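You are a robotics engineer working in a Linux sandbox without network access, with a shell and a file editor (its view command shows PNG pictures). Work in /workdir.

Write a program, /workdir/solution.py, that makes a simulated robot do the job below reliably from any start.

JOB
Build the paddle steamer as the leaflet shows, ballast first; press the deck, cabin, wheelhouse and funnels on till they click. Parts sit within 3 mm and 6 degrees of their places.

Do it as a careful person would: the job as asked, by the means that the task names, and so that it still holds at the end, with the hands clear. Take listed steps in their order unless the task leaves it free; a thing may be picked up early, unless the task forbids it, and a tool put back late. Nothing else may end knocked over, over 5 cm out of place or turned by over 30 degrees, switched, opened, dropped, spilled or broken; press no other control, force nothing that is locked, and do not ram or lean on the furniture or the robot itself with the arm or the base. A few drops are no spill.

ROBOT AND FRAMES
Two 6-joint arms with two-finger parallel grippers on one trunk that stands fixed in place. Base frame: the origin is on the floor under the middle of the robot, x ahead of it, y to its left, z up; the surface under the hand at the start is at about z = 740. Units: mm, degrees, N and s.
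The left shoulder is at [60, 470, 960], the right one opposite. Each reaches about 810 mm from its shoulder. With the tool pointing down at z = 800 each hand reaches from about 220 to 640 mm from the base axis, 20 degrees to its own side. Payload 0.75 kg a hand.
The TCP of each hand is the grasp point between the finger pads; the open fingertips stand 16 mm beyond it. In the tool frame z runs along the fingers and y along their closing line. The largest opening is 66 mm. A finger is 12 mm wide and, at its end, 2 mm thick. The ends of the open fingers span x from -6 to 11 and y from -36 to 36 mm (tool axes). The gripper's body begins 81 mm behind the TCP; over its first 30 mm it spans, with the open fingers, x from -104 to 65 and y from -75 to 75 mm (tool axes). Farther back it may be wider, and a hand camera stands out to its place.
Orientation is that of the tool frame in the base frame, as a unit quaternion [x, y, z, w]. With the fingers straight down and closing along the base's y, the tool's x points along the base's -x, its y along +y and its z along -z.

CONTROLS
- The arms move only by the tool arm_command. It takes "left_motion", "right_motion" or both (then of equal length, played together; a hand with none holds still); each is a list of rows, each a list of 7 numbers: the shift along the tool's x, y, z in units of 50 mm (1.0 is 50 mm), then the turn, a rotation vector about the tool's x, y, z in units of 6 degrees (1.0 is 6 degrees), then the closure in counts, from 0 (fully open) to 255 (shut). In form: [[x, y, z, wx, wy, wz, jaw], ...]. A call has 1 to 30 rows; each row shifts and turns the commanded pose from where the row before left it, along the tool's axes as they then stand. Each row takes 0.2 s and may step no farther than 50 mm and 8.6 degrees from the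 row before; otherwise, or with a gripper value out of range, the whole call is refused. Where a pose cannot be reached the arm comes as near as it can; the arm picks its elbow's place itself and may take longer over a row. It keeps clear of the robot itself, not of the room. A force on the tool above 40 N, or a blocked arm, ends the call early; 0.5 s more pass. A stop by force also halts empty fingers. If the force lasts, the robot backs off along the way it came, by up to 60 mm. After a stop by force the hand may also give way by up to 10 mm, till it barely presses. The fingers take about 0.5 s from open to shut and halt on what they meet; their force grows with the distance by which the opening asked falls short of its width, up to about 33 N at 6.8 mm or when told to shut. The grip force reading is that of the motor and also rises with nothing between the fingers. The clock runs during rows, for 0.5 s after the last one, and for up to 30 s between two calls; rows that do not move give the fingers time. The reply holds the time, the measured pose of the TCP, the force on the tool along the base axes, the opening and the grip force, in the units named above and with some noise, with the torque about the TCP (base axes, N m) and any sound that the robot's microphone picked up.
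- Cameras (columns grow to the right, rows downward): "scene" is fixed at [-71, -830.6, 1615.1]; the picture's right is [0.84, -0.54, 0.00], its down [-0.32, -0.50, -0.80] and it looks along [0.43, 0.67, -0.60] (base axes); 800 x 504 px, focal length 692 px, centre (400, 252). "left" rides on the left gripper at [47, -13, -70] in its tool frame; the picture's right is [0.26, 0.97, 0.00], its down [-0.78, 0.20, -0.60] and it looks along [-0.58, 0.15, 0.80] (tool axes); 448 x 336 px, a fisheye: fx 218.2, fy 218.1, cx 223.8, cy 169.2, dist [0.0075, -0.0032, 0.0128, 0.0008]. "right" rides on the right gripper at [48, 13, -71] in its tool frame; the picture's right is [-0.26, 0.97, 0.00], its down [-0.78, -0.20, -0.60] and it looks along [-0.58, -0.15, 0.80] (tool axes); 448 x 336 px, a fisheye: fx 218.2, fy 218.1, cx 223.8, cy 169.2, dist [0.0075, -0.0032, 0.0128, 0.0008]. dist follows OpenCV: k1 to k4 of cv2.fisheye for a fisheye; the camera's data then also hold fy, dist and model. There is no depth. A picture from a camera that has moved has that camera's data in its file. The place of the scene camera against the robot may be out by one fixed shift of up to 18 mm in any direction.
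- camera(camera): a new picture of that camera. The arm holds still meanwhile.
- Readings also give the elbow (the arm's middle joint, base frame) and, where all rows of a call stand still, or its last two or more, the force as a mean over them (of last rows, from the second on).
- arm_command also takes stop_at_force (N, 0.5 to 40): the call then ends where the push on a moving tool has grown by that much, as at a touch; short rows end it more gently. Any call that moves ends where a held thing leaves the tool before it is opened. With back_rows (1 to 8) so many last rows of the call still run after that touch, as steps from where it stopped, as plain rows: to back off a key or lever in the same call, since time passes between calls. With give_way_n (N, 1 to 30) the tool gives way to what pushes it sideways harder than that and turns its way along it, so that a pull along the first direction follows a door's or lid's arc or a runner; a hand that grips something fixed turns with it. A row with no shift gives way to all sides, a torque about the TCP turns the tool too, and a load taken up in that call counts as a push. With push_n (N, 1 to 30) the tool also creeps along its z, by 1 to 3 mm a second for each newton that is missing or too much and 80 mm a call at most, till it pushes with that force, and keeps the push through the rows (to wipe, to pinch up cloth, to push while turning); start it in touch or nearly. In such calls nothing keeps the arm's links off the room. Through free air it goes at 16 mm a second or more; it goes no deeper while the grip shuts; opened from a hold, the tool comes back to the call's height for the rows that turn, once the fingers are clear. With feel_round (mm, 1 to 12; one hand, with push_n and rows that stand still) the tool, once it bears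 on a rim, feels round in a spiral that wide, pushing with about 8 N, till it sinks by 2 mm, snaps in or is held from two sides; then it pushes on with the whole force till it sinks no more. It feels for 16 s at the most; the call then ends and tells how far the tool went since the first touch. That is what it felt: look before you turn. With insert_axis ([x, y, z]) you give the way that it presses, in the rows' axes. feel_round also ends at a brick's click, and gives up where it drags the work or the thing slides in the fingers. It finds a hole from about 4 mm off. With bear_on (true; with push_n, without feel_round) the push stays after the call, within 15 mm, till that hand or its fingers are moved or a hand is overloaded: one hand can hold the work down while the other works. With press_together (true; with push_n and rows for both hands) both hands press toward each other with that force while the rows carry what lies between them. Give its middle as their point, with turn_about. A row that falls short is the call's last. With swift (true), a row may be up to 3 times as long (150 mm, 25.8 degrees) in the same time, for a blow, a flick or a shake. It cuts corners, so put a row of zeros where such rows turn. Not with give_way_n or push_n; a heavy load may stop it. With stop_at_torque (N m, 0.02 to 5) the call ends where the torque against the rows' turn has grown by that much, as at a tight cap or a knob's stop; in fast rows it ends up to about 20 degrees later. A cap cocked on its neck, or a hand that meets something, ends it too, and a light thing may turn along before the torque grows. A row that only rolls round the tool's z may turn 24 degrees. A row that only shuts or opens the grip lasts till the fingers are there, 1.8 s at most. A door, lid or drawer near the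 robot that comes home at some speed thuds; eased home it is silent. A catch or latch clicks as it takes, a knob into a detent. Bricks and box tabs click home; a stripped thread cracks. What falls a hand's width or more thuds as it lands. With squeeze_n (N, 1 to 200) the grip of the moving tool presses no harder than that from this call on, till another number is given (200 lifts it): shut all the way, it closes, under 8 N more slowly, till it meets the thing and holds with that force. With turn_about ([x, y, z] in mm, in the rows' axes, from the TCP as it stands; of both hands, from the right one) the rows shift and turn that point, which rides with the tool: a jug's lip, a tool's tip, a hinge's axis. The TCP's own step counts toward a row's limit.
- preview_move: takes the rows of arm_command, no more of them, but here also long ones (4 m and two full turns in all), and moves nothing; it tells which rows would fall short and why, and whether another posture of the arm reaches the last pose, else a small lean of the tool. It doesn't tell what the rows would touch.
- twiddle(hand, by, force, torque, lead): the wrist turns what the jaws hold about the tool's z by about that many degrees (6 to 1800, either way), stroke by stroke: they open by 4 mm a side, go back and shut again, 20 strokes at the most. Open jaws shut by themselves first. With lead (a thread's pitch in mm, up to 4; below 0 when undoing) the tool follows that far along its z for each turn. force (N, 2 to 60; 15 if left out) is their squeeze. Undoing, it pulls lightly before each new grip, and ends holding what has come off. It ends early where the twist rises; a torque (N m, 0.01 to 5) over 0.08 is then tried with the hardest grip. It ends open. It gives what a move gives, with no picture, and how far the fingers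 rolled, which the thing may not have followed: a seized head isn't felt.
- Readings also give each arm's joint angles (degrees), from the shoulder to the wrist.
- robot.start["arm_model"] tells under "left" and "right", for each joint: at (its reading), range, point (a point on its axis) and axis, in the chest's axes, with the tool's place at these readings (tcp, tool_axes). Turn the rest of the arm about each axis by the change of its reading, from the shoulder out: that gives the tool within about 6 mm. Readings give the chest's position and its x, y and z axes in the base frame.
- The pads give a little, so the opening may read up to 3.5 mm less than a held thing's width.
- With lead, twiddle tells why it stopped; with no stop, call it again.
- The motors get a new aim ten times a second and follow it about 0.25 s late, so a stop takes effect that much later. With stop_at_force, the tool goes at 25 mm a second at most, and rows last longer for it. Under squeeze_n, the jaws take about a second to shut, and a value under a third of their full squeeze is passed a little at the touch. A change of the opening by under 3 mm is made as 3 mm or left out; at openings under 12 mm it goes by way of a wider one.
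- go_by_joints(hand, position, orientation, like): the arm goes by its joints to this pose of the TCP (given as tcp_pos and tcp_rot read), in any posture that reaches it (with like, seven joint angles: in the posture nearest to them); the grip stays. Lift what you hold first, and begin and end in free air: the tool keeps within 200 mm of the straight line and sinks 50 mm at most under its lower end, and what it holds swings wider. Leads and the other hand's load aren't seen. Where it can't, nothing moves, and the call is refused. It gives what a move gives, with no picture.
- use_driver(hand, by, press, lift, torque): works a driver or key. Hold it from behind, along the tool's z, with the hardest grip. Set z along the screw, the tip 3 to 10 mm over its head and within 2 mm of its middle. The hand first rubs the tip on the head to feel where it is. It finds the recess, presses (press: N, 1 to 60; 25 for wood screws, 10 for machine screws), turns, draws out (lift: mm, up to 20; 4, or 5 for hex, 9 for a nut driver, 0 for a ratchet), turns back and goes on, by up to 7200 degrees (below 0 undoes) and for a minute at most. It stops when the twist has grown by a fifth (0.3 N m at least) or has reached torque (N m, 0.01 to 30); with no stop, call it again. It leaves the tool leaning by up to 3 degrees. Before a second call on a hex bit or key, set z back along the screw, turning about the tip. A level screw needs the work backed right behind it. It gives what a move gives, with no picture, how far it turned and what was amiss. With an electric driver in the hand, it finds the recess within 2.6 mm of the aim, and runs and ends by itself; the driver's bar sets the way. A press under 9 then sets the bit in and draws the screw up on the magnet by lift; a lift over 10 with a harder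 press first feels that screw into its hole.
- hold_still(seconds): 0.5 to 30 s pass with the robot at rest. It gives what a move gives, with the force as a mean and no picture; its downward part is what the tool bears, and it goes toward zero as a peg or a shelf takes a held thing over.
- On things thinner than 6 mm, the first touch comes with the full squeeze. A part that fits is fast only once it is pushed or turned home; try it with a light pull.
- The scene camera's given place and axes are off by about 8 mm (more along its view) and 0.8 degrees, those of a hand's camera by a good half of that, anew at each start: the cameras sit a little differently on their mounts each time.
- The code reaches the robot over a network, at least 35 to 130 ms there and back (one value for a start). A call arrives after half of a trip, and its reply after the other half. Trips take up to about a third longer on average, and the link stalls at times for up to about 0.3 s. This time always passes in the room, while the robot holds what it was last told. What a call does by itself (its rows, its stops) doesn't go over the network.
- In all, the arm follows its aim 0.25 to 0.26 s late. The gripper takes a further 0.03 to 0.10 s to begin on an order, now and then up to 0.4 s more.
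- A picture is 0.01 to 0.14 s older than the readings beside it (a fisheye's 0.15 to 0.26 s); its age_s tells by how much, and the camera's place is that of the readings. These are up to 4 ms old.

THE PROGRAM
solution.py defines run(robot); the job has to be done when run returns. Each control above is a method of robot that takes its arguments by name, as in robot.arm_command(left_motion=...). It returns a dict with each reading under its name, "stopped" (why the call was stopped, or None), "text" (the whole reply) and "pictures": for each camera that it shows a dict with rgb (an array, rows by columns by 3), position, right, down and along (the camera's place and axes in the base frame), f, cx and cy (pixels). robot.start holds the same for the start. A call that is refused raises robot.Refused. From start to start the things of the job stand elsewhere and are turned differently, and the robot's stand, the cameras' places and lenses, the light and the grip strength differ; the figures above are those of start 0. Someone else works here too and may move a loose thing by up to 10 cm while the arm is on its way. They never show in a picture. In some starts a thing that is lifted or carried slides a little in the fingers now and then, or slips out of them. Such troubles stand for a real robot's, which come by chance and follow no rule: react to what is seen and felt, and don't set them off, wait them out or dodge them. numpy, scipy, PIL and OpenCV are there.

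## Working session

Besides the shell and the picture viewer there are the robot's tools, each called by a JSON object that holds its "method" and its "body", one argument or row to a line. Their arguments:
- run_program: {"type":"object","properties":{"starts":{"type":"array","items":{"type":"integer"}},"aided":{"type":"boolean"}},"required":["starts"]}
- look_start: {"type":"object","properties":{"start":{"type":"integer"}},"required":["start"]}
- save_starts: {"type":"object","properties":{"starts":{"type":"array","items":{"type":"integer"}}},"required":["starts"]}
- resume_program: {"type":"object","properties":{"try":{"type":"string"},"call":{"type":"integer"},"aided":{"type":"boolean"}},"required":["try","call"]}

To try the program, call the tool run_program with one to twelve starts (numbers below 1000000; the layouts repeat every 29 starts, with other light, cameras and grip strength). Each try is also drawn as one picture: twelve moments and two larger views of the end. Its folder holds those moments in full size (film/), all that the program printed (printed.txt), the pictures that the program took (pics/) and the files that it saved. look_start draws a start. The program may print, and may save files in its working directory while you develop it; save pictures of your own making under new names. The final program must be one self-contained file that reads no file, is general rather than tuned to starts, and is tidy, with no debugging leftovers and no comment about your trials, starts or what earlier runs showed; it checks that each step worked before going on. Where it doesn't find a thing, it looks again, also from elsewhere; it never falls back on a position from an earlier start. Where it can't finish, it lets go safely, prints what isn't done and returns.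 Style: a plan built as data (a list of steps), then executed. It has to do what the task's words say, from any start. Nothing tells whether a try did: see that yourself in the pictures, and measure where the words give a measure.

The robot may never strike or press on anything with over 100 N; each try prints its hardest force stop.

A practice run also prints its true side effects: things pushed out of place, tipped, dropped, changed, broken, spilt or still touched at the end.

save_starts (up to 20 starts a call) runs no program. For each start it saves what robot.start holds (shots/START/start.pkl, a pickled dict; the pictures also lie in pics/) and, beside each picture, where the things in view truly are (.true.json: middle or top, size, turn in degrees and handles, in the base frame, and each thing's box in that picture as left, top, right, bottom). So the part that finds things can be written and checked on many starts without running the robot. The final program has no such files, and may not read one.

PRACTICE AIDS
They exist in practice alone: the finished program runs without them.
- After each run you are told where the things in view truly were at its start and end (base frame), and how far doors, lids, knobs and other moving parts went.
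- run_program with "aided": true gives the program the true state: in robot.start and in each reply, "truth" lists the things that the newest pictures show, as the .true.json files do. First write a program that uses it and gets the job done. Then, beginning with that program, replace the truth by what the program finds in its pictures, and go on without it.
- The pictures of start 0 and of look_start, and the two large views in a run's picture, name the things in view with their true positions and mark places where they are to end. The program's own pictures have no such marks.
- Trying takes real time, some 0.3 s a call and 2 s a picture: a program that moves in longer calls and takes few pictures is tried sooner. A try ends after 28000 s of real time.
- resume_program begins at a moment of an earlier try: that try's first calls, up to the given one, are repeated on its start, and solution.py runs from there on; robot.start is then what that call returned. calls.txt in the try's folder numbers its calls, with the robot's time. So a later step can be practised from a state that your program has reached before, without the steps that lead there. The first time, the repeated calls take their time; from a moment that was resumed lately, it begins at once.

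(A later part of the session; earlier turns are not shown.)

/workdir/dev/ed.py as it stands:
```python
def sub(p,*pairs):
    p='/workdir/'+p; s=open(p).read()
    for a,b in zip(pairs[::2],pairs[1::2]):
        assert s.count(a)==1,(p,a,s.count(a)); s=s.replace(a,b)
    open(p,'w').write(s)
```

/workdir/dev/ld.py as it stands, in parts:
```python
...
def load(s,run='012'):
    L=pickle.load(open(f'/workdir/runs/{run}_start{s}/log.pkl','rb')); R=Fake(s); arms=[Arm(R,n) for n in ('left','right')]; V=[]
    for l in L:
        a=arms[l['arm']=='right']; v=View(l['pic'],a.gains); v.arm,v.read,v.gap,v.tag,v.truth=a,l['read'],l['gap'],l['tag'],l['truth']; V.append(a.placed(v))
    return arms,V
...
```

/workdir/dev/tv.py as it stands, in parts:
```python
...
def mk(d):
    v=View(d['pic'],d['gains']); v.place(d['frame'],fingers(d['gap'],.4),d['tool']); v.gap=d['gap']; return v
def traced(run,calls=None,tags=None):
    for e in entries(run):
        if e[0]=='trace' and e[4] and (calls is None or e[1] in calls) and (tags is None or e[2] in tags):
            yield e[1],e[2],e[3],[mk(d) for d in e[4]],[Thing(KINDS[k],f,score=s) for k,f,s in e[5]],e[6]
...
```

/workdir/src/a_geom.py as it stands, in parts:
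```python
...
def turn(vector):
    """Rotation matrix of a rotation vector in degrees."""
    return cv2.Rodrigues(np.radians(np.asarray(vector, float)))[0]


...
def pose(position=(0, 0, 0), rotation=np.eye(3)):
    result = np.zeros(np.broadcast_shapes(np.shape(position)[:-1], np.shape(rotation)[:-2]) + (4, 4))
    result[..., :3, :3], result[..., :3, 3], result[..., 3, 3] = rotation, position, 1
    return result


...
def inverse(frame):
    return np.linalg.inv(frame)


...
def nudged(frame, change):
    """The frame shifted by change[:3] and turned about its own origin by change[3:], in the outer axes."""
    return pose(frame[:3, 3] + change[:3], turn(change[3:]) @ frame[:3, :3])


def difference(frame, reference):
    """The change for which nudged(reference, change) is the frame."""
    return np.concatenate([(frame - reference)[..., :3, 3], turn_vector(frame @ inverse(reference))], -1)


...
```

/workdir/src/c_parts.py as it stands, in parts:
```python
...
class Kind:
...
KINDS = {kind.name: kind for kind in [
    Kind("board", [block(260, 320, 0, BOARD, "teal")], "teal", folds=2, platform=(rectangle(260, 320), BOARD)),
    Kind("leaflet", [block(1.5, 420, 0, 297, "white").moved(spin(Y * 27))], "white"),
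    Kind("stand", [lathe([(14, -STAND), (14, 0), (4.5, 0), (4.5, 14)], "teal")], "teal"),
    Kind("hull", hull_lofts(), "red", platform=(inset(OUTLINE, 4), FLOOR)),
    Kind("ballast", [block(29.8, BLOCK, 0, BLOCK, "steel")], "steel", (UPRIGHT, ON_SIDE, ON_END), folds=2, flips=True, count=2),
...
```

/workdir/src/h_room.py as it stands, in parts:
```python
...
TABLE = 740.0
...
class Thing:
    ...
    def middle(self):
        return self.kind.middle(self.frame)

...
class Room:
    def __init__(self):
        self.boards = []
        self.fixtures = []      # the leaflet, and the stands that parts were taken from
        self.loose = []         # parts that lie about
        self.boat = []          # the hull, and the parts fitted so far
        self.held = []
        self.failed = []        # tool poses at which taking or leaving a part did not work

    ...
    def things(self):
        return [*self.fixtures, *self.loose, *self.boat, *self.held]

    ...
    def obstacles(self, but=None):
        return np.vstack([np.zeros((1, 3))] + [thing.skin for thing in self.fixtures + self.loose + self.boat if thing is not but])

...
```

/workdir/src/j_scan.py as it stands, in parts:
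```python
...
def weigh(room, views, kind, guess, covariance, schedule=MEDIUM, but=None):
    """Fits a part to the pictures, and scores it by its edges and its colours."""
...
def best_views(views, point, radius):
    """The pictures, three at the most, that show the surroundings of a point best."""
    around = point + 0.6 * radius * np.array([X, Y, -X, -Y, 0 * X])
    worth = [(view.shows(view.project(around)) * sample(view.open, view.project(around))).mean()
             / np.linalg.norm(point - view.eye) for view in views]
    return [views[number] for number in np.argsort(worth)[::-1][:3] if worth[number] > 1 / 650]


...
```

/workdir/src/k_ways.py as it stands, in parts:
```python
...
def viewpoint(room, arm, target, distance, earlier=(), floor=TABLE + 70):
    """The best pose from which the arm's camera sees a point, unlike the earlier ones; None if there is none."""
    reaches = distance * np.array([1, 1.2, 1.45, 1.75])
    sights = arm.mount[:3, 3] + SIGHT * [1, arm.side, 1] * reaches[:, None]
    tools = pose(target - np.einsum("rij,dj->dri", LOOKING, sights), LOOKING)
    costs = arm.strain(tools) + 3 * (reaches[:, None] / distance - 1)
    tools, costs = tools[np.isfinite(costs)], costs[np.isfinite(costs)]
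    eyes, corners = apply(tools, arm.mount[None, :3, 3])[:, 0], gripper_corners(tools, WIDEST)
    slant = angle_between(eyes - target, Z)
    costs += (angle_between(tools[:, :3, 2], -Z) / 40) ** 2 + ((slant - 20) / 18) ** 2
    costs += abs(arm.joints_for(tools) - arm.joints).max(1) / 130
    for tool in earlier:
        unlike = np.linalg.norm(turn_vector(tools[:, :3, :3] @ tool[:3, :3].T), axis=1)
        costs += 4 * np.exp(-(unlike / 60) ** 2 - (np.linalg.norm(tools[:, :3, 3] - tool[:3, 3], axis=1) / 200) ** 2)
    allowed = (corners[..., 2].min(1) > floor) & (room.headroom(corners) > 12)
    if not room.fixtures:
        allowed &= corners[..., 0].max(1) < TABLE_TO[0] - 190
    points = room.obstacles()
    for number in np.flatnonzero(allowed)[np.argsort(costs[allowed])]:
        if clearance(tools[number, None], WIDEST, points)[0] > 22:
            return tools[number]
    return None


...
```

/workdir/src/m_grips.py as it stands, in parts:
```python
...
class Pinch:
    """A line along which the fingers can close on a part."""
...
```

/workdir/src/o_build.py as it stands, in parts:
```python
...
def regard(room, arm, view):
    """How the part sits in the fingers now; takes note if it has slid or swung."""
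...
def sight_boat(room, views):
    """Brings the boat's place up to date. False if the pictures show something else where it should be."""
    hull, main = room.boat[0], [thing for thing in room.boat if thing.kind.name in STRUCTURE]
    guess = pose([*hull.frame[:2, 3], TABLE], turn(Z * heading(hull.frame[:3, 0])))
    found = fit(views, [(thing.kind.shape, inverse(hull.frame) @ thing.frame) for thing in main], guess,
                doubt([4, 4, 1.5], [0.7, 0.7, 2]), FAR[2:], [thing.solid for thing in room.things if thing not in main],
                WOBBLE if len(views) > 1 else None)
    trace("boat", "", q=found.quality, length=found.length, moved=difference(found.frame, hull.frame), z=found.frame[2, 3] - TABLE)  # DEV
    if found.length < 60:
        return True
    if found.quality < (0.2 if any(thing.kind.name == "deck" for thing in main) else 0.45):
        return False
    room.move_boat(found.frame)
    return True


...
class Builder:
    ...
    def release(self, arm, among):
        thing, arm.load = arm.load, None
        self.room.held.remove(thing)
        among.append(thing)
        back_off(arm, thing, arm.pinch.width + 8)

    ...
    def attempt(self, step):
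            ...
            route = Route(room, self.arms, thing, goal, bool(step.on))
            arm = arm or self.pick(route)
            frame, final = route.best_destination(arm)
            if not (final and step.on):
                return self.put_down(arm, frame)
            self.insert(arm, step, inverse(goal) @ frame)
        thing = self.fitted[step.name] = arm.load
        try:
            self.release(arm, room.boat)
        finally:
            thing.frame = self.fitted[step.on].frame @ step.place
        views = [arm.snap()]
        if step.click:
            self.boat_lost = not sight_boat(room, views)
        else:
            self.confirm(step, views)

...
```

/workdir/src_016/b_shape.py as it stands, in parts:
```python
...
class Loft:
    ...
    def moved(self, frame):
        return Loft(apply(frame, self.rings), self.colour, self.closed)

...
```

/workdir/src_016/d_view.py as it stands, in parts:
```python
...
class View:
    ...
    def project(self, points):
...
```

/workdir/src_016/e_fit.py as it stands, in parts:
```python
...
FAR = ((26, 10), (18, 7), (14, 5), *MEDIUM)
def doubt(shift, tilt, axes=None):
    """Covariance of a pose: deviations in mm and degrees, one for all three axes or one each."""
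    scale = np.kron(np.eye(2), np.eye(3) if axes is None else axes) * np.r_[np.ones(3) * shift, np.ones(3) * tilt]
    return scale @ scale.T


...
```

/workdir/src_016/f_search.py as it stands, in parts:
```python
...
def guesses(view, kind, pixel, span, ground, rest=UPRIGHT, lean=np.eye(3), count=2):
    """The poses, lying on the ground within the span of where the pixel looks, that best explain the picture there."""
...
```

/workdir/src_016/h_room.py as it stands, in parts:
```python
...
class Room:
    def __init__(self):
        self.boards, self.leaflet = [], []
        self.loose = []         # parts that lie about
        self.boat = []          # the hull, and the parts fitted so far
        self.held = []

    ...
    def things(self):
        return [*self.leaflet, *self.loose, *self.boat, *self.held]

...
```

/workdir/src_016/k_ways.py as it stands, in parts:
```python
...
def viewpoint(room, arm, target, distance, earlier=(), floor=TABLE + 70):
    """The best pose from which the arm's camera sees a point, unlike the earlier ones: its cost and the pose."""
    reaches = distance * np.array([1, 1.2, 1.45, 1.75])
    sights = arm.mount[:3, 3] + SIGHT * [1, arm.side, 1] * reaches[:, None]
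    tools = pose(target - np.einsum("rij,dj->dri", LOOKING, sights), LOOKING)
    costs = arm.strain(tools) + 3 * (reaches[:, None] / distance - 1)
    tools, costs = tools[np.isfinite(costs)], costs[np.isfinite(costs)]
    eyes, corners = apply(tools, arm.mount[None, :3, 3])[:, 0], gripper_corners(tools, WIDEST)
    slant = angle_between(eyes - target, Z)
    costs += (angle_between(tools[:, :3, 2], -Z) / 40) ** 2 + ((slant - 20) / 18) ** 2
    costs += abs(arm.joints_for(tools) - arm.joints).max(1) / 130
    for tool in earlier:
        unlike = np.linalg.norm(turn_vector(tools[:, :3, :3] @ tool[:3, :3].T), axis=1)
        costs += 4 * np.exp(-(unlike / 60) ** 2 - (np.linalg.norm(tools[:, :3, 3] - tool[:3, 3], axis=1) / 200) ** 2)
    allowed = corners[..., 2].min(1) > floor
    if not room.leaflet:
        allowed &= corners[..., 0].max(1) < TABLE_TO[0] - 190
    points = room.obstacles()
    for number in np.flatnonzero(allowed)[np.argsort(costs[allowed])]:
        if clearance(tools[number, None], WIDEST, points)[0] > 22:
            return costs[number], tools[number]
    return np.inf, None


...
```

```bash
cd /workdir/dev; export OMP_NUM_THREADS=1 OPENBLAS_NUM_THREADS=1; python - <<'E'
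from ed import sub
sub('src/h_room.py','''        self.boards = []
        self.fixtures = []      # the leaflet, and the stands that parts were taken from
''','''        self.boards, self.leaflet = [], []
        self.stands = []        # that parts were taken from
''','return [*self.fixtures, *self.loose','return [*self.leaflet, *self.loose',
'''        return np.vstack([np.zeros((1, 3))] + [thing.skin for thing in self.fixtures + self.loose + self.boat if thing is not but])''',
'''        things = self.leaflet + self.stands + self.loose + self.boat
        return np.vstack([np.zeros((1, 3))] + [thing.skin for thing in things if thing is not but])''')
sub('src/k_ways.py','room.fixtures','room.leaflet')
sub('src/l_survey.py','room.fixtures','room.leaflet')
sub('src/o_build.py','room.fixtures','room.stands','''    if found.length < 60:
        return True
    if found.quality < (0.2 if any(thing.kind.name == "deck" for thing in main) else 0.45):
        return False
''','''    if found.quality < (0.2 if any(thing.kind.name == "deck" for thing in main) else 0.45):
        return found.length < 250
''','''        try:
            self.release(arm, room.boat)
        finally:
            thing.frame = self.fitted[step.on].frame @ step.place
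''','''        thing.frame = self.fitted[step.on].frame @ step.place
        self.release(arm, room.boat)
''')
E
cat > b1.py <<'E'
from tv import *
rng=np.random.default_rng(1)
for run in ('016_start8','016_start14','016_start3'):
    L=list(traced(run,None,['aim','seek','check']))
    boat=[x for x in L if x[1]=='aim'][-1][4]; boat=boat[1:]+[Thing(KINDS['wheelhouse'],[x for x in L if x[1]=='check'][-1][4][0].frame)]
    hull=boat[0]; t=time.time()
    whole = Kind("boat", [loft.moved(inverse(hull.frame) @ thing.frame) for thing in boat for loft in thing.kind.lofts],"tan"); print('kind',time.time()-t)
    V=best_views([v for x in L if x[1]=='seek' for v in x[3]],hull.middle,130)[:2]; print([np.linalg.norm(v.eye-hull.middle).round() for v in V])
    for _ in range(3):
        t=time.time(); old=nudged(hull.frame,np.r_[turn(Z*rng.uniform(0,360))@X*90,0,0,rng.normal()*10])
        starts=[s for v in V for s in guesses(v,whole,v.project(KINDS['hull'].middle(old)),120,TABLE,count=3)]
        F=[weigh(Room(),V,whole,s,doubt([6,6,1],[1,1,4]),FAR[1:]) for s in [old,*starts]]
        print(np.array([f.score for f in F]),difference(max(F,key=lambda f:f.score).frame,hull.frame),round(time.time()-t,1))
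E
python b1.py; python hs.py 014 016 >/dev/null; cat > h2.py <<'E'
from tv import *
import core
H=pickle.load(open('held.pkl','rb')); R=[]
def tr(tag,name,**k): R.append((h['run'],h['n'],name,k['best'],k['q'],k['change']))
core.__dict__['trace']=tr
class A: pass
for h in H:
    if len(sys.argv)>1 and h['kind'] not in sys.argv[1:]: continue
    room=Room(); room.boat=[Thing(KINDS[a],b) for a,b in h['others']]; a=A(); a.load=Thing(KINDS[h['kind']],pose()); a.tool=h['view']['tool']; a.gap=9; a.pinch=Pinch(0,0,10); a.grip=h['grip']; a.plumb=h['plumb']
    regard(room,a,mk(h['view']))
for r in R:
    if r[3] and r[2]!='hull': print(*r[:4],r[4],r[5].round(1))
for name in KINDS:
    a=[r for r in R if r[2]==name]
    if a: print(name,len(a),'best',np.percentile([max(r[4]) for r in a],[0,10,50]),np.median([r[5] for r in a],0))
E
time python h2.py barrel 'funnel top' ballast funnel pennant
```

```text
kind 0.0773162841796875
[np.float64(323.0), np.float64(352.0)]
[0.03 0.22 0.05 0.93 0.1  0.15 0.13] [ 0.74 -3.32  1.03 -0.52 -0.09  0.09] 1.5
[ 0.12  0.4  -0.03  0.11  0.34  0.12  0.1 ] [-9.71  0.25  0.64 -0.28  0.38  9.74] 1.5
[ 0.    0.25  0.05 -0.05  0.05  0.35  0.28] [-29.73  -1.23  -0.14   0.01   0.29 -11.52] 1.4
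kind 0.07275557518005371
[np.float64(330.0), np.float64(351.0)]
[0.16 0.17 0.09 0.11 0.11 0.3  0.05] [-26.62   7.04   1.62  -0.06  -0.   -21.75] 1.5
[ 0.    0.04  0.17 -0.07  0.15  0.89  0.04] [ 1.15 -1.06  2.54 -0.16  0.02  0.16] 1.5
[ 0.12 -0.07  0.26  0.11  0.35  0.08  0.11] [-24.82  -1.39   0.8    0.6    0.29 -10.49] 1.4
kind 0.07052063941955566
[np.float64(335.0), np.float64(340.0)]
[-0.03  0.33  0.02  0.19  0.08  0.34  0.02] [-32.37   0.66   0.97  -0.7    0.2  -12.4 ] 1.4
[-0.07  0.35  0.01 -0.07  0.1   0.35  0.  ] [-35.04   4.05   0.51  -0.2    0.61 -14.6 ] 1.4
[0.12 0.07 0.44 0.1  0.29 0.13 0.08] [-7.7  -1.52  1.25 -0.14  0.88 12.16] 1.4
014_start19 340 funnel 3 [1.48 1.48 1.48 1.48 1.27 1.27] [-0.7 -0.2  2.6 -0.2  0.3  0.1]
014_start19 486 funnel top 4 [0.89 0.85 0.85 0.85 0.92 0.92] [-6.2 -0.3  4.9 -1.5 -7.8 -0.4]
014_start19 490 funnel top 4 [0.9  0.86 0.86 0.85 0.91 0.91] [-5.1 -0.5  3.8  0.5 -6.8 -0.1]
016_start14 116 ballast 1 [0.95 0.96 0.96 0.96 0.74 0.74] [-0.2 -0.   1.   0.4 -1.   0.2]
016_start14 119 ballast 3 [0.88 0.88 0.88 0.88 0.66 0.66] [-0.2 -0.   0.9  0.3 -0.8  0.1]
016_start14 149 ballast 3 [1.11 1.17 1.17 1.19 0.97 0.97] [-1.3 -0.1 -0.5  1.  -2.3  0.1]
016_start14 463 funnel 3 [1.44 1.47 1.47 1.47 1.25 1.25] [-0.4 -0.3  2.6 -0.6  1.2 -0.1]
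016_start2 267 barrel 3 [0.63 1.22 1.22 1.22 1.   0.48] [ 1.5 -0.1  1.8  0.2 -0.7 -0.4]
016_start2 532 funnel 2 [1.28 1.42 1.42 1.42 1.2  1.2 ] [-1.6 -0.2  3.3 -0.5 -2.5 -0.1]
016_start2 630 funnel 1 [1.23 1.24 0.85 0.56 1.02 0.63] [-1.8 -0.2  0.1  0.5 -0.4 -0.1]
016_start3 109 ballast 3 [0.55 0.62 0.62 0.62 0.33 0.33] [-0.8 -0.   3.  -0.9 -2.2 -0.5]
016_start3 115 ballast 2 [0.6  0.7  0.7  0.7  0.48 0.48] [-0.7 -0.1  2.8 -0.6 -1.8 -0.6]
016_start3 124 ballast 1 [0.49 0.54 0.54 0.54 0.33 0.33] [-0.4 -0.2  2.5 -0.7 -0.8 -0.9]
016_start3 133 ballast 2 [0.59 0.66 0.66 0.66 0.45 0.45] [-0.7 -0.1  2.9 -0.5 -1.4 -0.5]
016_start3 139 ballast 2 [0.55 0.61 0.61 0.61 0.46 0.46] [-0.8 -0.1  2.9 -0.3 -1.4 -0.3]
ballast 47 best [0.35 0.51 0.88] [-0.1   0.   -0.01  0.08 -0.45 -0.12]
barrel 61 best [1.18 1.22 1.29] [ 0.22 -0.02  0.36 -0.06  0.24  0.  ]
funnel 42 best [0.75 0.98 1.41] [-0.13 -0.1   0.36 -0.02 -0.21  0.  ]
funnel top 14 best [0.77 0.87 0.92] [-0.3  -0.19  0.22 -0.08 -0.11 -0.01]
pennant 7 best [0.   0.7  1.19] [-0.    0.12  0.14 -0.    0.24 -0.05]
real	0m20.919s
user	0m20.553s
sys	0m0.387s
```

```bash
cd /workdir && ls && wc -l src/*.py && cat build.py && ls dev runs | head -150
```

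```text
allt.pkl
build.py
dev
mont.py
pics
runs
shots
solution.py
src
src_016
start0
tab.py
v
    91 src/a_geom.py
   109 src/b_shape.py
   147 src/c_parts.py
   245 src/d_view.py
    69 src/e_fit.py
    58 src/f_search.py
   203 src/g_arm.py
   123 src/h_room.py
   137 src/j_scan.py
    75 src/k_ways.py
   163 src/l_survey.py
   184 src/m_grips.py
    48 src/n_plan.py
   365 src/o_build.py
  2017 total
import glob,sys
src='\n\n'.join(open(f).read().strip('\n')+'\n' for f in sorted(glob.glob('/workdir/src/[a-z]_*.py')))
for extra in sys.argv[1:]: src+='\n\n'+open(f'/workdir/dev/{extra}.py').read()
open('/workdir/solution.py','w').write(src)
dev:
__pycache__
a.txt
b.txt
b0.py
b1.py
back0.py
boot.py
cal0.py
cal1.pkl
cal10.pkl
cal14.pkl
cal16.pkl
cal19.pkl
cal2.pkl
cal23.pkl
cal8.pkl
calls.py
cams12.pkl
cams18.pkl
cams3.pkl
colstat.pkl
colstat.py
core.py
count.py
crops.py
ed.py
ex.py
fake.py
finger.pkl
fitfinger.py
fitp.py
fr0.py
fr1.py
gauge.py
h1.pkl
h1.py
h2.py
held.pkl
hook.py
hs.py
j1.py
j2.py
j3.py
jd.py
kin0.py
ld.py
mkroom.py
moves.pkl
params.json
params0.json
pg0.py
pmodels.py
r0.py
rect.py
room1.pkl
room10.pkl
room14.pkl
room16.pkl
room19.pkl
room2.pkl
room23.pkl
room8.pkl
rows.pkl
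s0.py
sc.sh
sc0.py
show.py
sight12.pkl
sight18.pkl
sight3.pkl
sight7.pkl
st.py
t1.py
t_press.py
t_servo.py
t_step.py
t_survey.py
tv.py
viz.py
w1.py

runs:
003_start0
004_start12
004_start18
004_start3
005_start18
005_start3
006_start12
006_start18
006_start3
006_start7
007_start12
007_start3
008_start3
009_start12
009_start3
010_start3
011_start12
011_start3
012_start1
012_start10
012_start14
012_start16
012_start19
012_start2
012_start23
012_start8
013_start14
013_start8
014_start14
014_start19
014_start2
014_start8
015_start19
016_start10
016_start14
016_start16
016_start2
016_start3
016_start8
```

```bash
cd /workdir && cat src/o_build.py
```

```text
# ---------------------------------------------------------------- handling the parts

FIRM = doubt([0.6, 0.3, 0.6], [0.7, 1.2, 0.7])      # of a part's pose in the fingers
SLID = doubt([1, 0.4, 1], [2.5, 4, 2])
SWUNG = doubt([5, 0.5, 5], [3, 15, 3])
FIRST = 3                                           # a score that makes a part the first of its kind to be taken
STRUCTURE = ("hull", "wheel", "deck", "cabin")      # the parts that show best where the boat is
WIDE_SIDE = 19.65                                   # a wider opening than this holds a ballast block by its height


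def way_out(thing, tool):
    """How far the tool has to draw back for its fingertips to be clear of a part between them."""
    points = apply(inverse(tool), thing.skin)
    return max(25, PAD[2] + 12 - points[np.linalg.norm(points[:, :2], axis=1) < 25, 2].min(initial=0))


def back_off(arm, thing, opening):
    arm.set_opening(opening)
    arm.slide(arm.tool @ pose(-Z * way_out(thing, arm.tool)))


def grip_on(arm, thing, pinch):
    """A part's pose in the fingers that have just shut on it, and so have squared and centred it."""
    held = inverse(arm.tool) @ thing.frame
    centre, axis = pose(apply(held, pinch.centre)), held[:3, :3] @ pinch.axis
    held = shifted(centre @ pose(rotation=swing(axis, Y * np.sign(axis[1]))) @ inverse(centre) @ held, -Y * centre[1, 3])
    if thing.kind.name == "ballast" and not pinch.axis[0] and (arm.gap > WIDE_SIDE) != bool(pinch.axis[2]):
        return held @ QUARTER_ROLL, replace(pinch, rough=not pinch.rough)
    return held, pinch


def regard(room, arm, view):
    """How the part sits in the fingers now; takes note if it has slid or swung."""
    thing, tool = arm.load, arm.tool
    if arm.gap < 0.4 * arm.pinch.width:
        raise Mishap(f"the {thing.kind.name} has left the fingers")
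    guess, others = tool @ arm.grip, [other.solid for other in room.things if other is not thing]
    change = lever(guess[:3, 3] - apply(tool, PAD)) @ np.kron(np.eye(2), tool[:3, :3])

    def judge(prior, schedule, start, handicap):
        found = fit([view], [(thing.kind.shape, pose())], guess, change @ prior @ change.T, schedule, others, start=start)
        return found.quality + cover(view, thing.kind, found.frame, others)[0] - handicap, found.frame

    downs = np.c_[[arm.plumb, -tool[2, :3]] * (X + Z), np.zeros((2, 3))]
    down = tool[:3, :3] @ unit(downs.sum(0)[:3])
    found = [judge(FIRM, NEAR, guess, 0)]
    found += [judge(SLID + 12 * downs.T @ downs, MEDIUM, shifted(guess, down * depth), 0.08) for depth in (-2, 4, 10)]
    found += [judge(SWUNG, FAR[1:], shifted(guess, down * depth), 0.3) for depth in (0, 15)]
    best = int(np.argmax([score for score, _ in found]))
    trace("held", thing.kind.name, best=best, q=np.array([s for s, _ in found]), change=np.linalg.solve(change, difference(found[best][1], guess)), grip=arm.grip, plumb=arm.plumb)  # DEV
    thing.frame = found[best][1]
    if best:
        arm.grip = inverse(tool) @ thing.frame
    return inverse(tool) @ thing.frame


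def sight_boat(room, views):
    """Brings the boat's place up to date. False if the pictures show something else where it should be."""
    hull, main = room.boat[0], [thing for thing in room.boat if thing.kind.name in STRUCTURE]
    guess = pose([*hull.frame[:2, 3], TABLE], turn(Z * heading(hull.frame[:3, 0])))
    found = fit(views, [(thing.kind.shape, inverse(hull.frame) @ thing.frame) for thing in main], guess,
                doubt([4, 4, 1.5], [0.7, 0.7, 2]), FAR[2:], [thing.solid for thing in room.things if thing not in main],
                WOBBLE if len(views) > 1 else None)
    trace("boat", "", q=found.quality, length=found.length, moved=difference(found.frame, hull.frame), z=found.frame[2, 3] - TABLE)  # DEV
    if found.quality < (0.2 if any(thing.kind.name == "deck" for thing in main) else 0.45):
        return found.length < 250
    room.move_boat(found.frame)
    return True


def carrier_pose(room, views, parent):
    """The pose of a part of the boat; the small ones sit with some play, and are looked at by themselves."""
    if parent.kind.name in STRUCTURE:
        return parent.frame
    own = fit(views[-1:], [(parent.kind.shape, pose())], parent.frame, doubt([0.6, 0.6, 0.2], [1.5, 1.5, 0.1]), MEDIUM,
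              [thing.solid for thing in room.things if thing is not parent])
    trace("parent", parent.kind.name, q=own.quality, moved=difference(own.frame, parent.frame))  # DEV
    return own.frame


class Builder:
    def __init__(self, robot):
        self.room, self.arms = Room(), [Arm(robot, name) for name in ("left", "right")]
        self.fitted = {}        # the part of each step that is done
        self.boat_lost = False

    # Looking

    def only(self, arm):
        """Gets the other arm out of the way."""
        park(self.room, self.arms[arm is self.arms[0]])
        return arm

    def watch(self, point, distance, count, earlier=()):
        """Pictures of a point from new sides, by the nearest empty hand that can look there."""
        views = []
        for arm in sorted(self.arms, key=lambda arm: np.linalg.norm(point - arm.shoulder) + 60 * arm.parked):
            if not (views or arm.load) and viewpoint(self.room, arm, point, distance) is not None:
                for _ in range(count):
                    views.append(look(self.room, self.only(arm), point, distance, [*earlier, *views]))
        return views

    def find(self, kind):
        """A loose part of that kind, just seen from close by. Each round of the table asks less of its looks."""
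        room, earlier = self.room, []
        for least in kind.least - np.array([0, 0.12, 0.24]):
            spots, doubted = [spot for arm in self.arms for spot in table_spots(arm)], []
            while spots:
                thing = next((thing for thing in room.lying(kind) if len(doubted) < 6
                              and all(np.linalg.norm(thing.middle - other) > 25 for other in doubted)), None)
                if thing:
                    point = thing.middle
                    views = self.watch(point, 120 + 0.5 * kind.shape.radius, 2, earlier)
                    review(room, views, thing)
                    trace("find", kind.name, views, [(t.kind.name, t.frame, t.score) for t in room.loose], score=[round(t.score, 2) for t in room.lying(kind)])  # DEV
                    for thing in room.lying(kind):
                        if np.linalg.norm(thing.middle - point) < 45 and thing.score > least:
                            return thing
                    doubted.append(point)
                    spots = [point, *sorted(spots, key=lambda spot: np.linalg.norm(spot - point))]
                else:
                    views = self.watch(spots.pop(0), 235, 1, earlier)
                    review(room, views)
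                    trace("seek", kind.name, views, [(t.kind.name, t.frame, t.score) for t in room.loose])  # DEV
                earlier = (earlier + views)[-6:]
        raise Impasse(f"no {kind.name} was found")

    def find_boat(self):
        """Looks for the boat as a whole, round where it last stood."""
        room, hull = self.room, self.room.boat[0]
        whole = Kind("boat", [loft.moved(inverse(hull.frame) @ thing.frame) for thing in room.boat for loft in thing.kind.lofts],
                     "tan" if "deck" in self.fitted else "red")
        views = self.watch(hull.middle, 250, 2)
        starts = [start for view in views for start in guesses(view, whole, view.project(hull.middle), 120, TABLE, count=3)]
        found = [weigh(Room(), views, whole, start, doubt([6, 6, 1], [1, 1, 4]), FAR[1:]) for start in [hull.frame, *starts]] if views else [hull]
        best = max(found, key=lambda thing: thing.score)
        trace("reboat", "", views, [(t.kind.name, t.frame, 0) for t in room.boat], score=np.array([t.score for t in found]), moved=difference(best.frame, hull.frame))  # DEV
        room.move_boat(best.frame)
        self.boat_lost = False

    def confirm(self, step, views):
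        """Makes sure that a step's part sits in its place, with a closer look if need be; else it counts as loose."""
        room, thing = self.room, self.fitted[step.name]
        for again in (False, True):
            views = self.watch(thing.middle, 120, 2) if again else views
            if not views:
                continue
            sight_boat(room, views)
            place = carrier_pose(room, views, self.fitted[step.on]) @ step.place
            seen = weigh(room, views, thing.kind, place, doubt([2, 2, 1.5], 4), but=thing)
            off = difference(seen.frame, place)
            trace("check", step.name, views, [(thing.kind.name, seen.frame, 0)], score=seen.score, off=off)  # DEV
            if seen.score > 0.7 and np.linalg.norm(off[:3]) < 2.7 and np.linalg.norm(off[3:]) < 5:
                return
        del self.fitted[step.name]
        room.boat.remove(thing)
        room.loose.append(thing)
        thing.score = FIRST
        raise Mishap(f"the {step.name} is not in its place")

    # Handling

    def pick(self, route):
        room, thing = self.room, route.thing
        arm, thing.frame, grip, pinch = route.best_grip()
        kind, tool = thing.kind, thing.frame @ grip
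        openings = np.minimum(pinch.width + np.array([22, 16, 10]), WIDEST)
        tools = np.array([tool] * len(openings))
        spare = np.minimum(clearance(tools, openings, room.obstacles(thing), 4), 2 * room.headroom(gripper_corners(tools, openings)))
        opening = openings[spare.argmax()]
        room.failed.append(tool)
        self.only(arm).set_opening(opening, at_once=False)
        travel(room, arm, tool @ pose(-Z * way_out(thing, tool)))

        view = arm.snap()
        seen = weigh(room, [view], kind, thing.frame, thing.covariance + doubt([2, 2, 0.6], 0.7), but=thing)
        trace("last", kind.name, [view], [(kind.name, seen.frame, seen.score)], score=seen.score, moved=difference(seen.frame, thing.frame), cost=route.cost, tilt=angle_between(tool[:3, 2], -Z))  # DEV
        if seen.score < 0.66 * thing.score:
            raise Mishap(f"the {kind.name} is not where it was")
        thing.frame, tool = seen.frame, seen.frame @ grip
        arm.slide(tool)
        arm.settle(tool, PAD, 0.8, 1)
        arrived = np.linalg.norm(apply(arm.tool, PAD) - apply(tool, PAD)) < 4
        before = arm.tool  # DEV
        if arrived:
            arm.set_opening(0)
        trace("grip", kind.name, gap=arm.gap, width=pinch.width, miss=difference(inverse(tool) @ before, pose()), shut=difference(inverse(before) @ arm.tool, pose()))  # DEV
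        if not max(-5, -0.6 * pinch.width) < arm.gap - pinch.width < 3:
            back_off(arm, thing, opening)
            raise Mishap(f"the fingers missed the {kind.name}")

        room.failed.pop()
        if kind.name == "lifebuoy" and kind.lowest(thing.frame) > room.ground(thing.middle) + STAND / 2:
            room.stands.append(Thing(KINDS["stand"], pose(np.r_[thing.middle[:2], kind.lowest(thing.frame)])))
        arm.grip, arm.pinch = grip_on(arm, thing, pinch)
        arm.load, arm.plumb, arm.tries, arm.clicked = thing, -tool[2, :3], 0, False
        room.loose.remove(thing)
        room.held.append(thing)
        arm.slide(raised(arm, arm.tool, arm.tool[2, 3] + 30))
        return arm

    def release(self, arm, among):
        thing, arm.load = arm.load, None
        self.room.held.remove(thing)
        among.append(thing)
        back_off(arm, thing, arm.pinch.width + 8)

    def put_down(self, arm, frame):
        room, thing = self.room, arm.load
        room.failed.append(frame @ inverse(arm.grip))
        travel(room, self.only(arm), shifted(frame, 25 * Z) @ inverse(arm.grip))
        view = arm.snap()
        tool = frame @ inverse(regard(room, arm, view))
        trace("put", arm.load.kind.name, [view], [(arm.load.kind.name, arm.load.frame, 0)], tilt=angle_between(tool[:3, 2], -Z), at=frame[:3, 3])  # DEV
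        arm.slide(shifted(tool, 5 * Z))
        arm.slide(shifted(tool, -1.5 * Z), 3)
        trace("down", "", miss=difference(arm.tool, tool))  # DEV
        room.failed.pop()
        thing.score = FIRST
        self.release(arm, room.loose)

    def aim(self, arm, step, twin):
        """The tool's pose at which the part is seated, by a new picture; and that picture."""
        room, view = self.room, arm.snap()
        held = regard(room, arm, view)
        self.boat_lost = not sight_boat(room, [view])
        if self.boat_lost:
            trace("lost", step.name, [view], [(t.kind.name, t.frame, 0) for t in room.held + room.boat])  # DEV
            raise Mishap("the boat is not where it was")
        seat = carrier_pose(room, [view], self.fitted[step.on]) @ step.place @ twin @ inverse(held)
        trace("aim", step.name, [view], [(t.kind.name, t.frame, 0) for t in room.held + room.boat], off=difference(arm.tool @ held, seat @ held))  # DEV
        return seat, view

    def sidestep(self, arm, view):
        """The pose near by from which the camera sees most of the hull past the part in the fingers."""
        hull, tool = self.room.boat[0], arm.tool
        shifts = [shift for shift in turns(Z, np.arange(0, 360, 30)) @ (65 * X) if arm.strain(shifted(tool, shift)) < 1]
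        return shifted(tool, max(shifts, default=0, key=lambda shift: Edges(
            view, hull.kind.shape, shifted(hull.frame, -shift), [arm.load.solid]).lengths.sum()))

    def insert(self, arm, step, twin):
        """Lowers the part on to its seat, watching as it goes, and presses it home if it has to click."""
        room = self.room
        seat = self.fitted[step.on].frame @ step.place @ twin @ inverse(arm.grip)
        foot = apply(arm.grip @ inverse(twin), (0, 0, 0))

        def off():
            return apply(arm.tool, foot) - apply(seat, foot)

        arm.tries += 1
        travel(room, self.only(arm), shifted(seat, Z * (step.entry + 22)))
        seat, view = self.aim(arm, step, twin)
        if step.hides:
            travel(room, arm, self.sidestep(arm, view))
            seat, _ = self.aim(arm, step, twin)
            travel(room, arm, shifted(seat, Z * (step.entry + 22)))
        arm.slide(shifted(seat, Z * (step.entry + 4)), 8)
        arm.settle(shifted(seat, Z * (step.entry + 4)), foot)
        seat, _ = self.aim(arm, step, twin)
        if np.linalg.norm(off()[:2]) > 0.5:
            arm.settle(shifted(seat, Z * (step.entry + 4)), foot)
        trace("over", "", off=off())  # DEV
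        arm.slide(shifted(seat, Z * (step.entry - 5)), 3)
        trace("in", "", off=off(), want=step.entry - 5)  # DEV
        if off()[2] < step.entry - 2.5:
            arm.slide(shifted(seat, -2 * Z), 4)
            trace("seat", "", off=off())  # DEV
            if step.click:
                arm.press()
        if not (arm.clicked if step.click else off()[2] < 3.5):
            self.boat_lost = arm.tries == 2
            raise Mishap(f"the {step.name} does not go home")

    # The steps

    def attempt(self, step):
        """Brings the step's part to its place, or to where it can be gripped better."""
        room, kind = self.room, KINDS[step.kind]
        arm = next((arm for arm in self.arms if arm.load), None)
        if not (arm and arm.clicked and step.click):
            if self.boat_lost:
                self.find_boat()
            thing = arm.load if arm else self.find(kind)
            goal = self.fitted[step.on].frame @ step.place if step.on else berth(room, thing)
            if not (step.on or arm) and (abs(difference(thing.frame, goal)) < [25, 20, 5, 5, 5, 10]).all():
                room.loose.remove(thing)
                room.boat.append(thing)
                self.fitted[step.name] = thing
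                return
            route = Route(room, self.arms, thing, goal, bool(step.on))
            arm = arm or self.pick(route)
            frame, final = route.best_destination(arm)
            if not (final and step.on):
                return self.put_down(arm, frame)
            self.insert(arm, step, inverse(goal) @ frame)
        thing = self.fitted[step.name] = arm.load
        thing.frame = self.fitted[step.on].frame @ step.place
        self.release(arm, room.boat)
        views = [arm.snap()]
        if step.click:
            self.boat_lost = not sight_boat(room, views)
        else:
            self.confirm(step, views)

    def take_stock(self):
        """A part that has left the fingers is taken to lie below them."""
        for arm in self.arms:
            if arm.load and arm.gap < 0.4 * arm.pinch.width:
                thing, arm.load = arm.load, None
                spot = np.r_[thing.middle[:2], self.room.ground(thing.middle)]
                thing.frame, thing.score = thing.kind.resting(thing.frame[:3, :3], spot), FIRST
                self.room.held.remove(thing)
                self.room.loose.append(thing)

    def carry_out(self, step):
        for _ in range(16):
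            if step.name in self.fitted:
                return
            checkpoint(self, step)  # DEV
            try:
                self.take_stock()
                self.attempt(step)
            except Mishap as mishap:
                trace("MISHAP", str(mishap))  # DEV
                print(f"{step.name}: {str(mishap)[:90]}")
        if step.name not in self.fitted:
            raise Impasse(f"the {step.name} could not be fitted")

    def inspect(self, steps):
        """Looks the finished boat over; a part that has been knocked out of its place is undone again."""
        views = self.watch(self.room.boat[0].middle + 30 * Z, 190, 3)
        for step in steps:
            if step.shows and not step.click and step.on in self.fitted:
                try:
                    thing = self.fitted[step.name]
                    self.confirm(step, best_views(views, thing.middle, thing.kind.shape.radius))
                except Mishap as mishap:
                    trace("MISHAP", str(mishap))  # DEV
                    print(mishap)

    def withdraw(self):
        """Puts down what a hand still holds, and gets both arms out of the way."""
        for arm in self.arms * 3:
            with suppress(Mishap):
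                self.take_stock()
                if arm.load:
                    self.put_down(arm, resting_place(self.room, arm))
                park(self.room, arm)


def run(robot):
    builder = Builder(robot)
    try:
        survey(builder.room, builder.arms)
        for _ in range(3):
            for step in PLAN:
                builder.carry_out(step)
            builder.inspect(PLAN)
            if len(builder.fitted) == len(PLAN):
                break
    except (Impasse, Mishap) as reason:
        print(f"Stopping: {reason}.")
    builder.withdraw()
    undone = [step.name for step in PLAN if step.name not in builder.fitted]
    print("Not done: " + ", ".join(undone) if undone else "The paddle steamer is built.")
```

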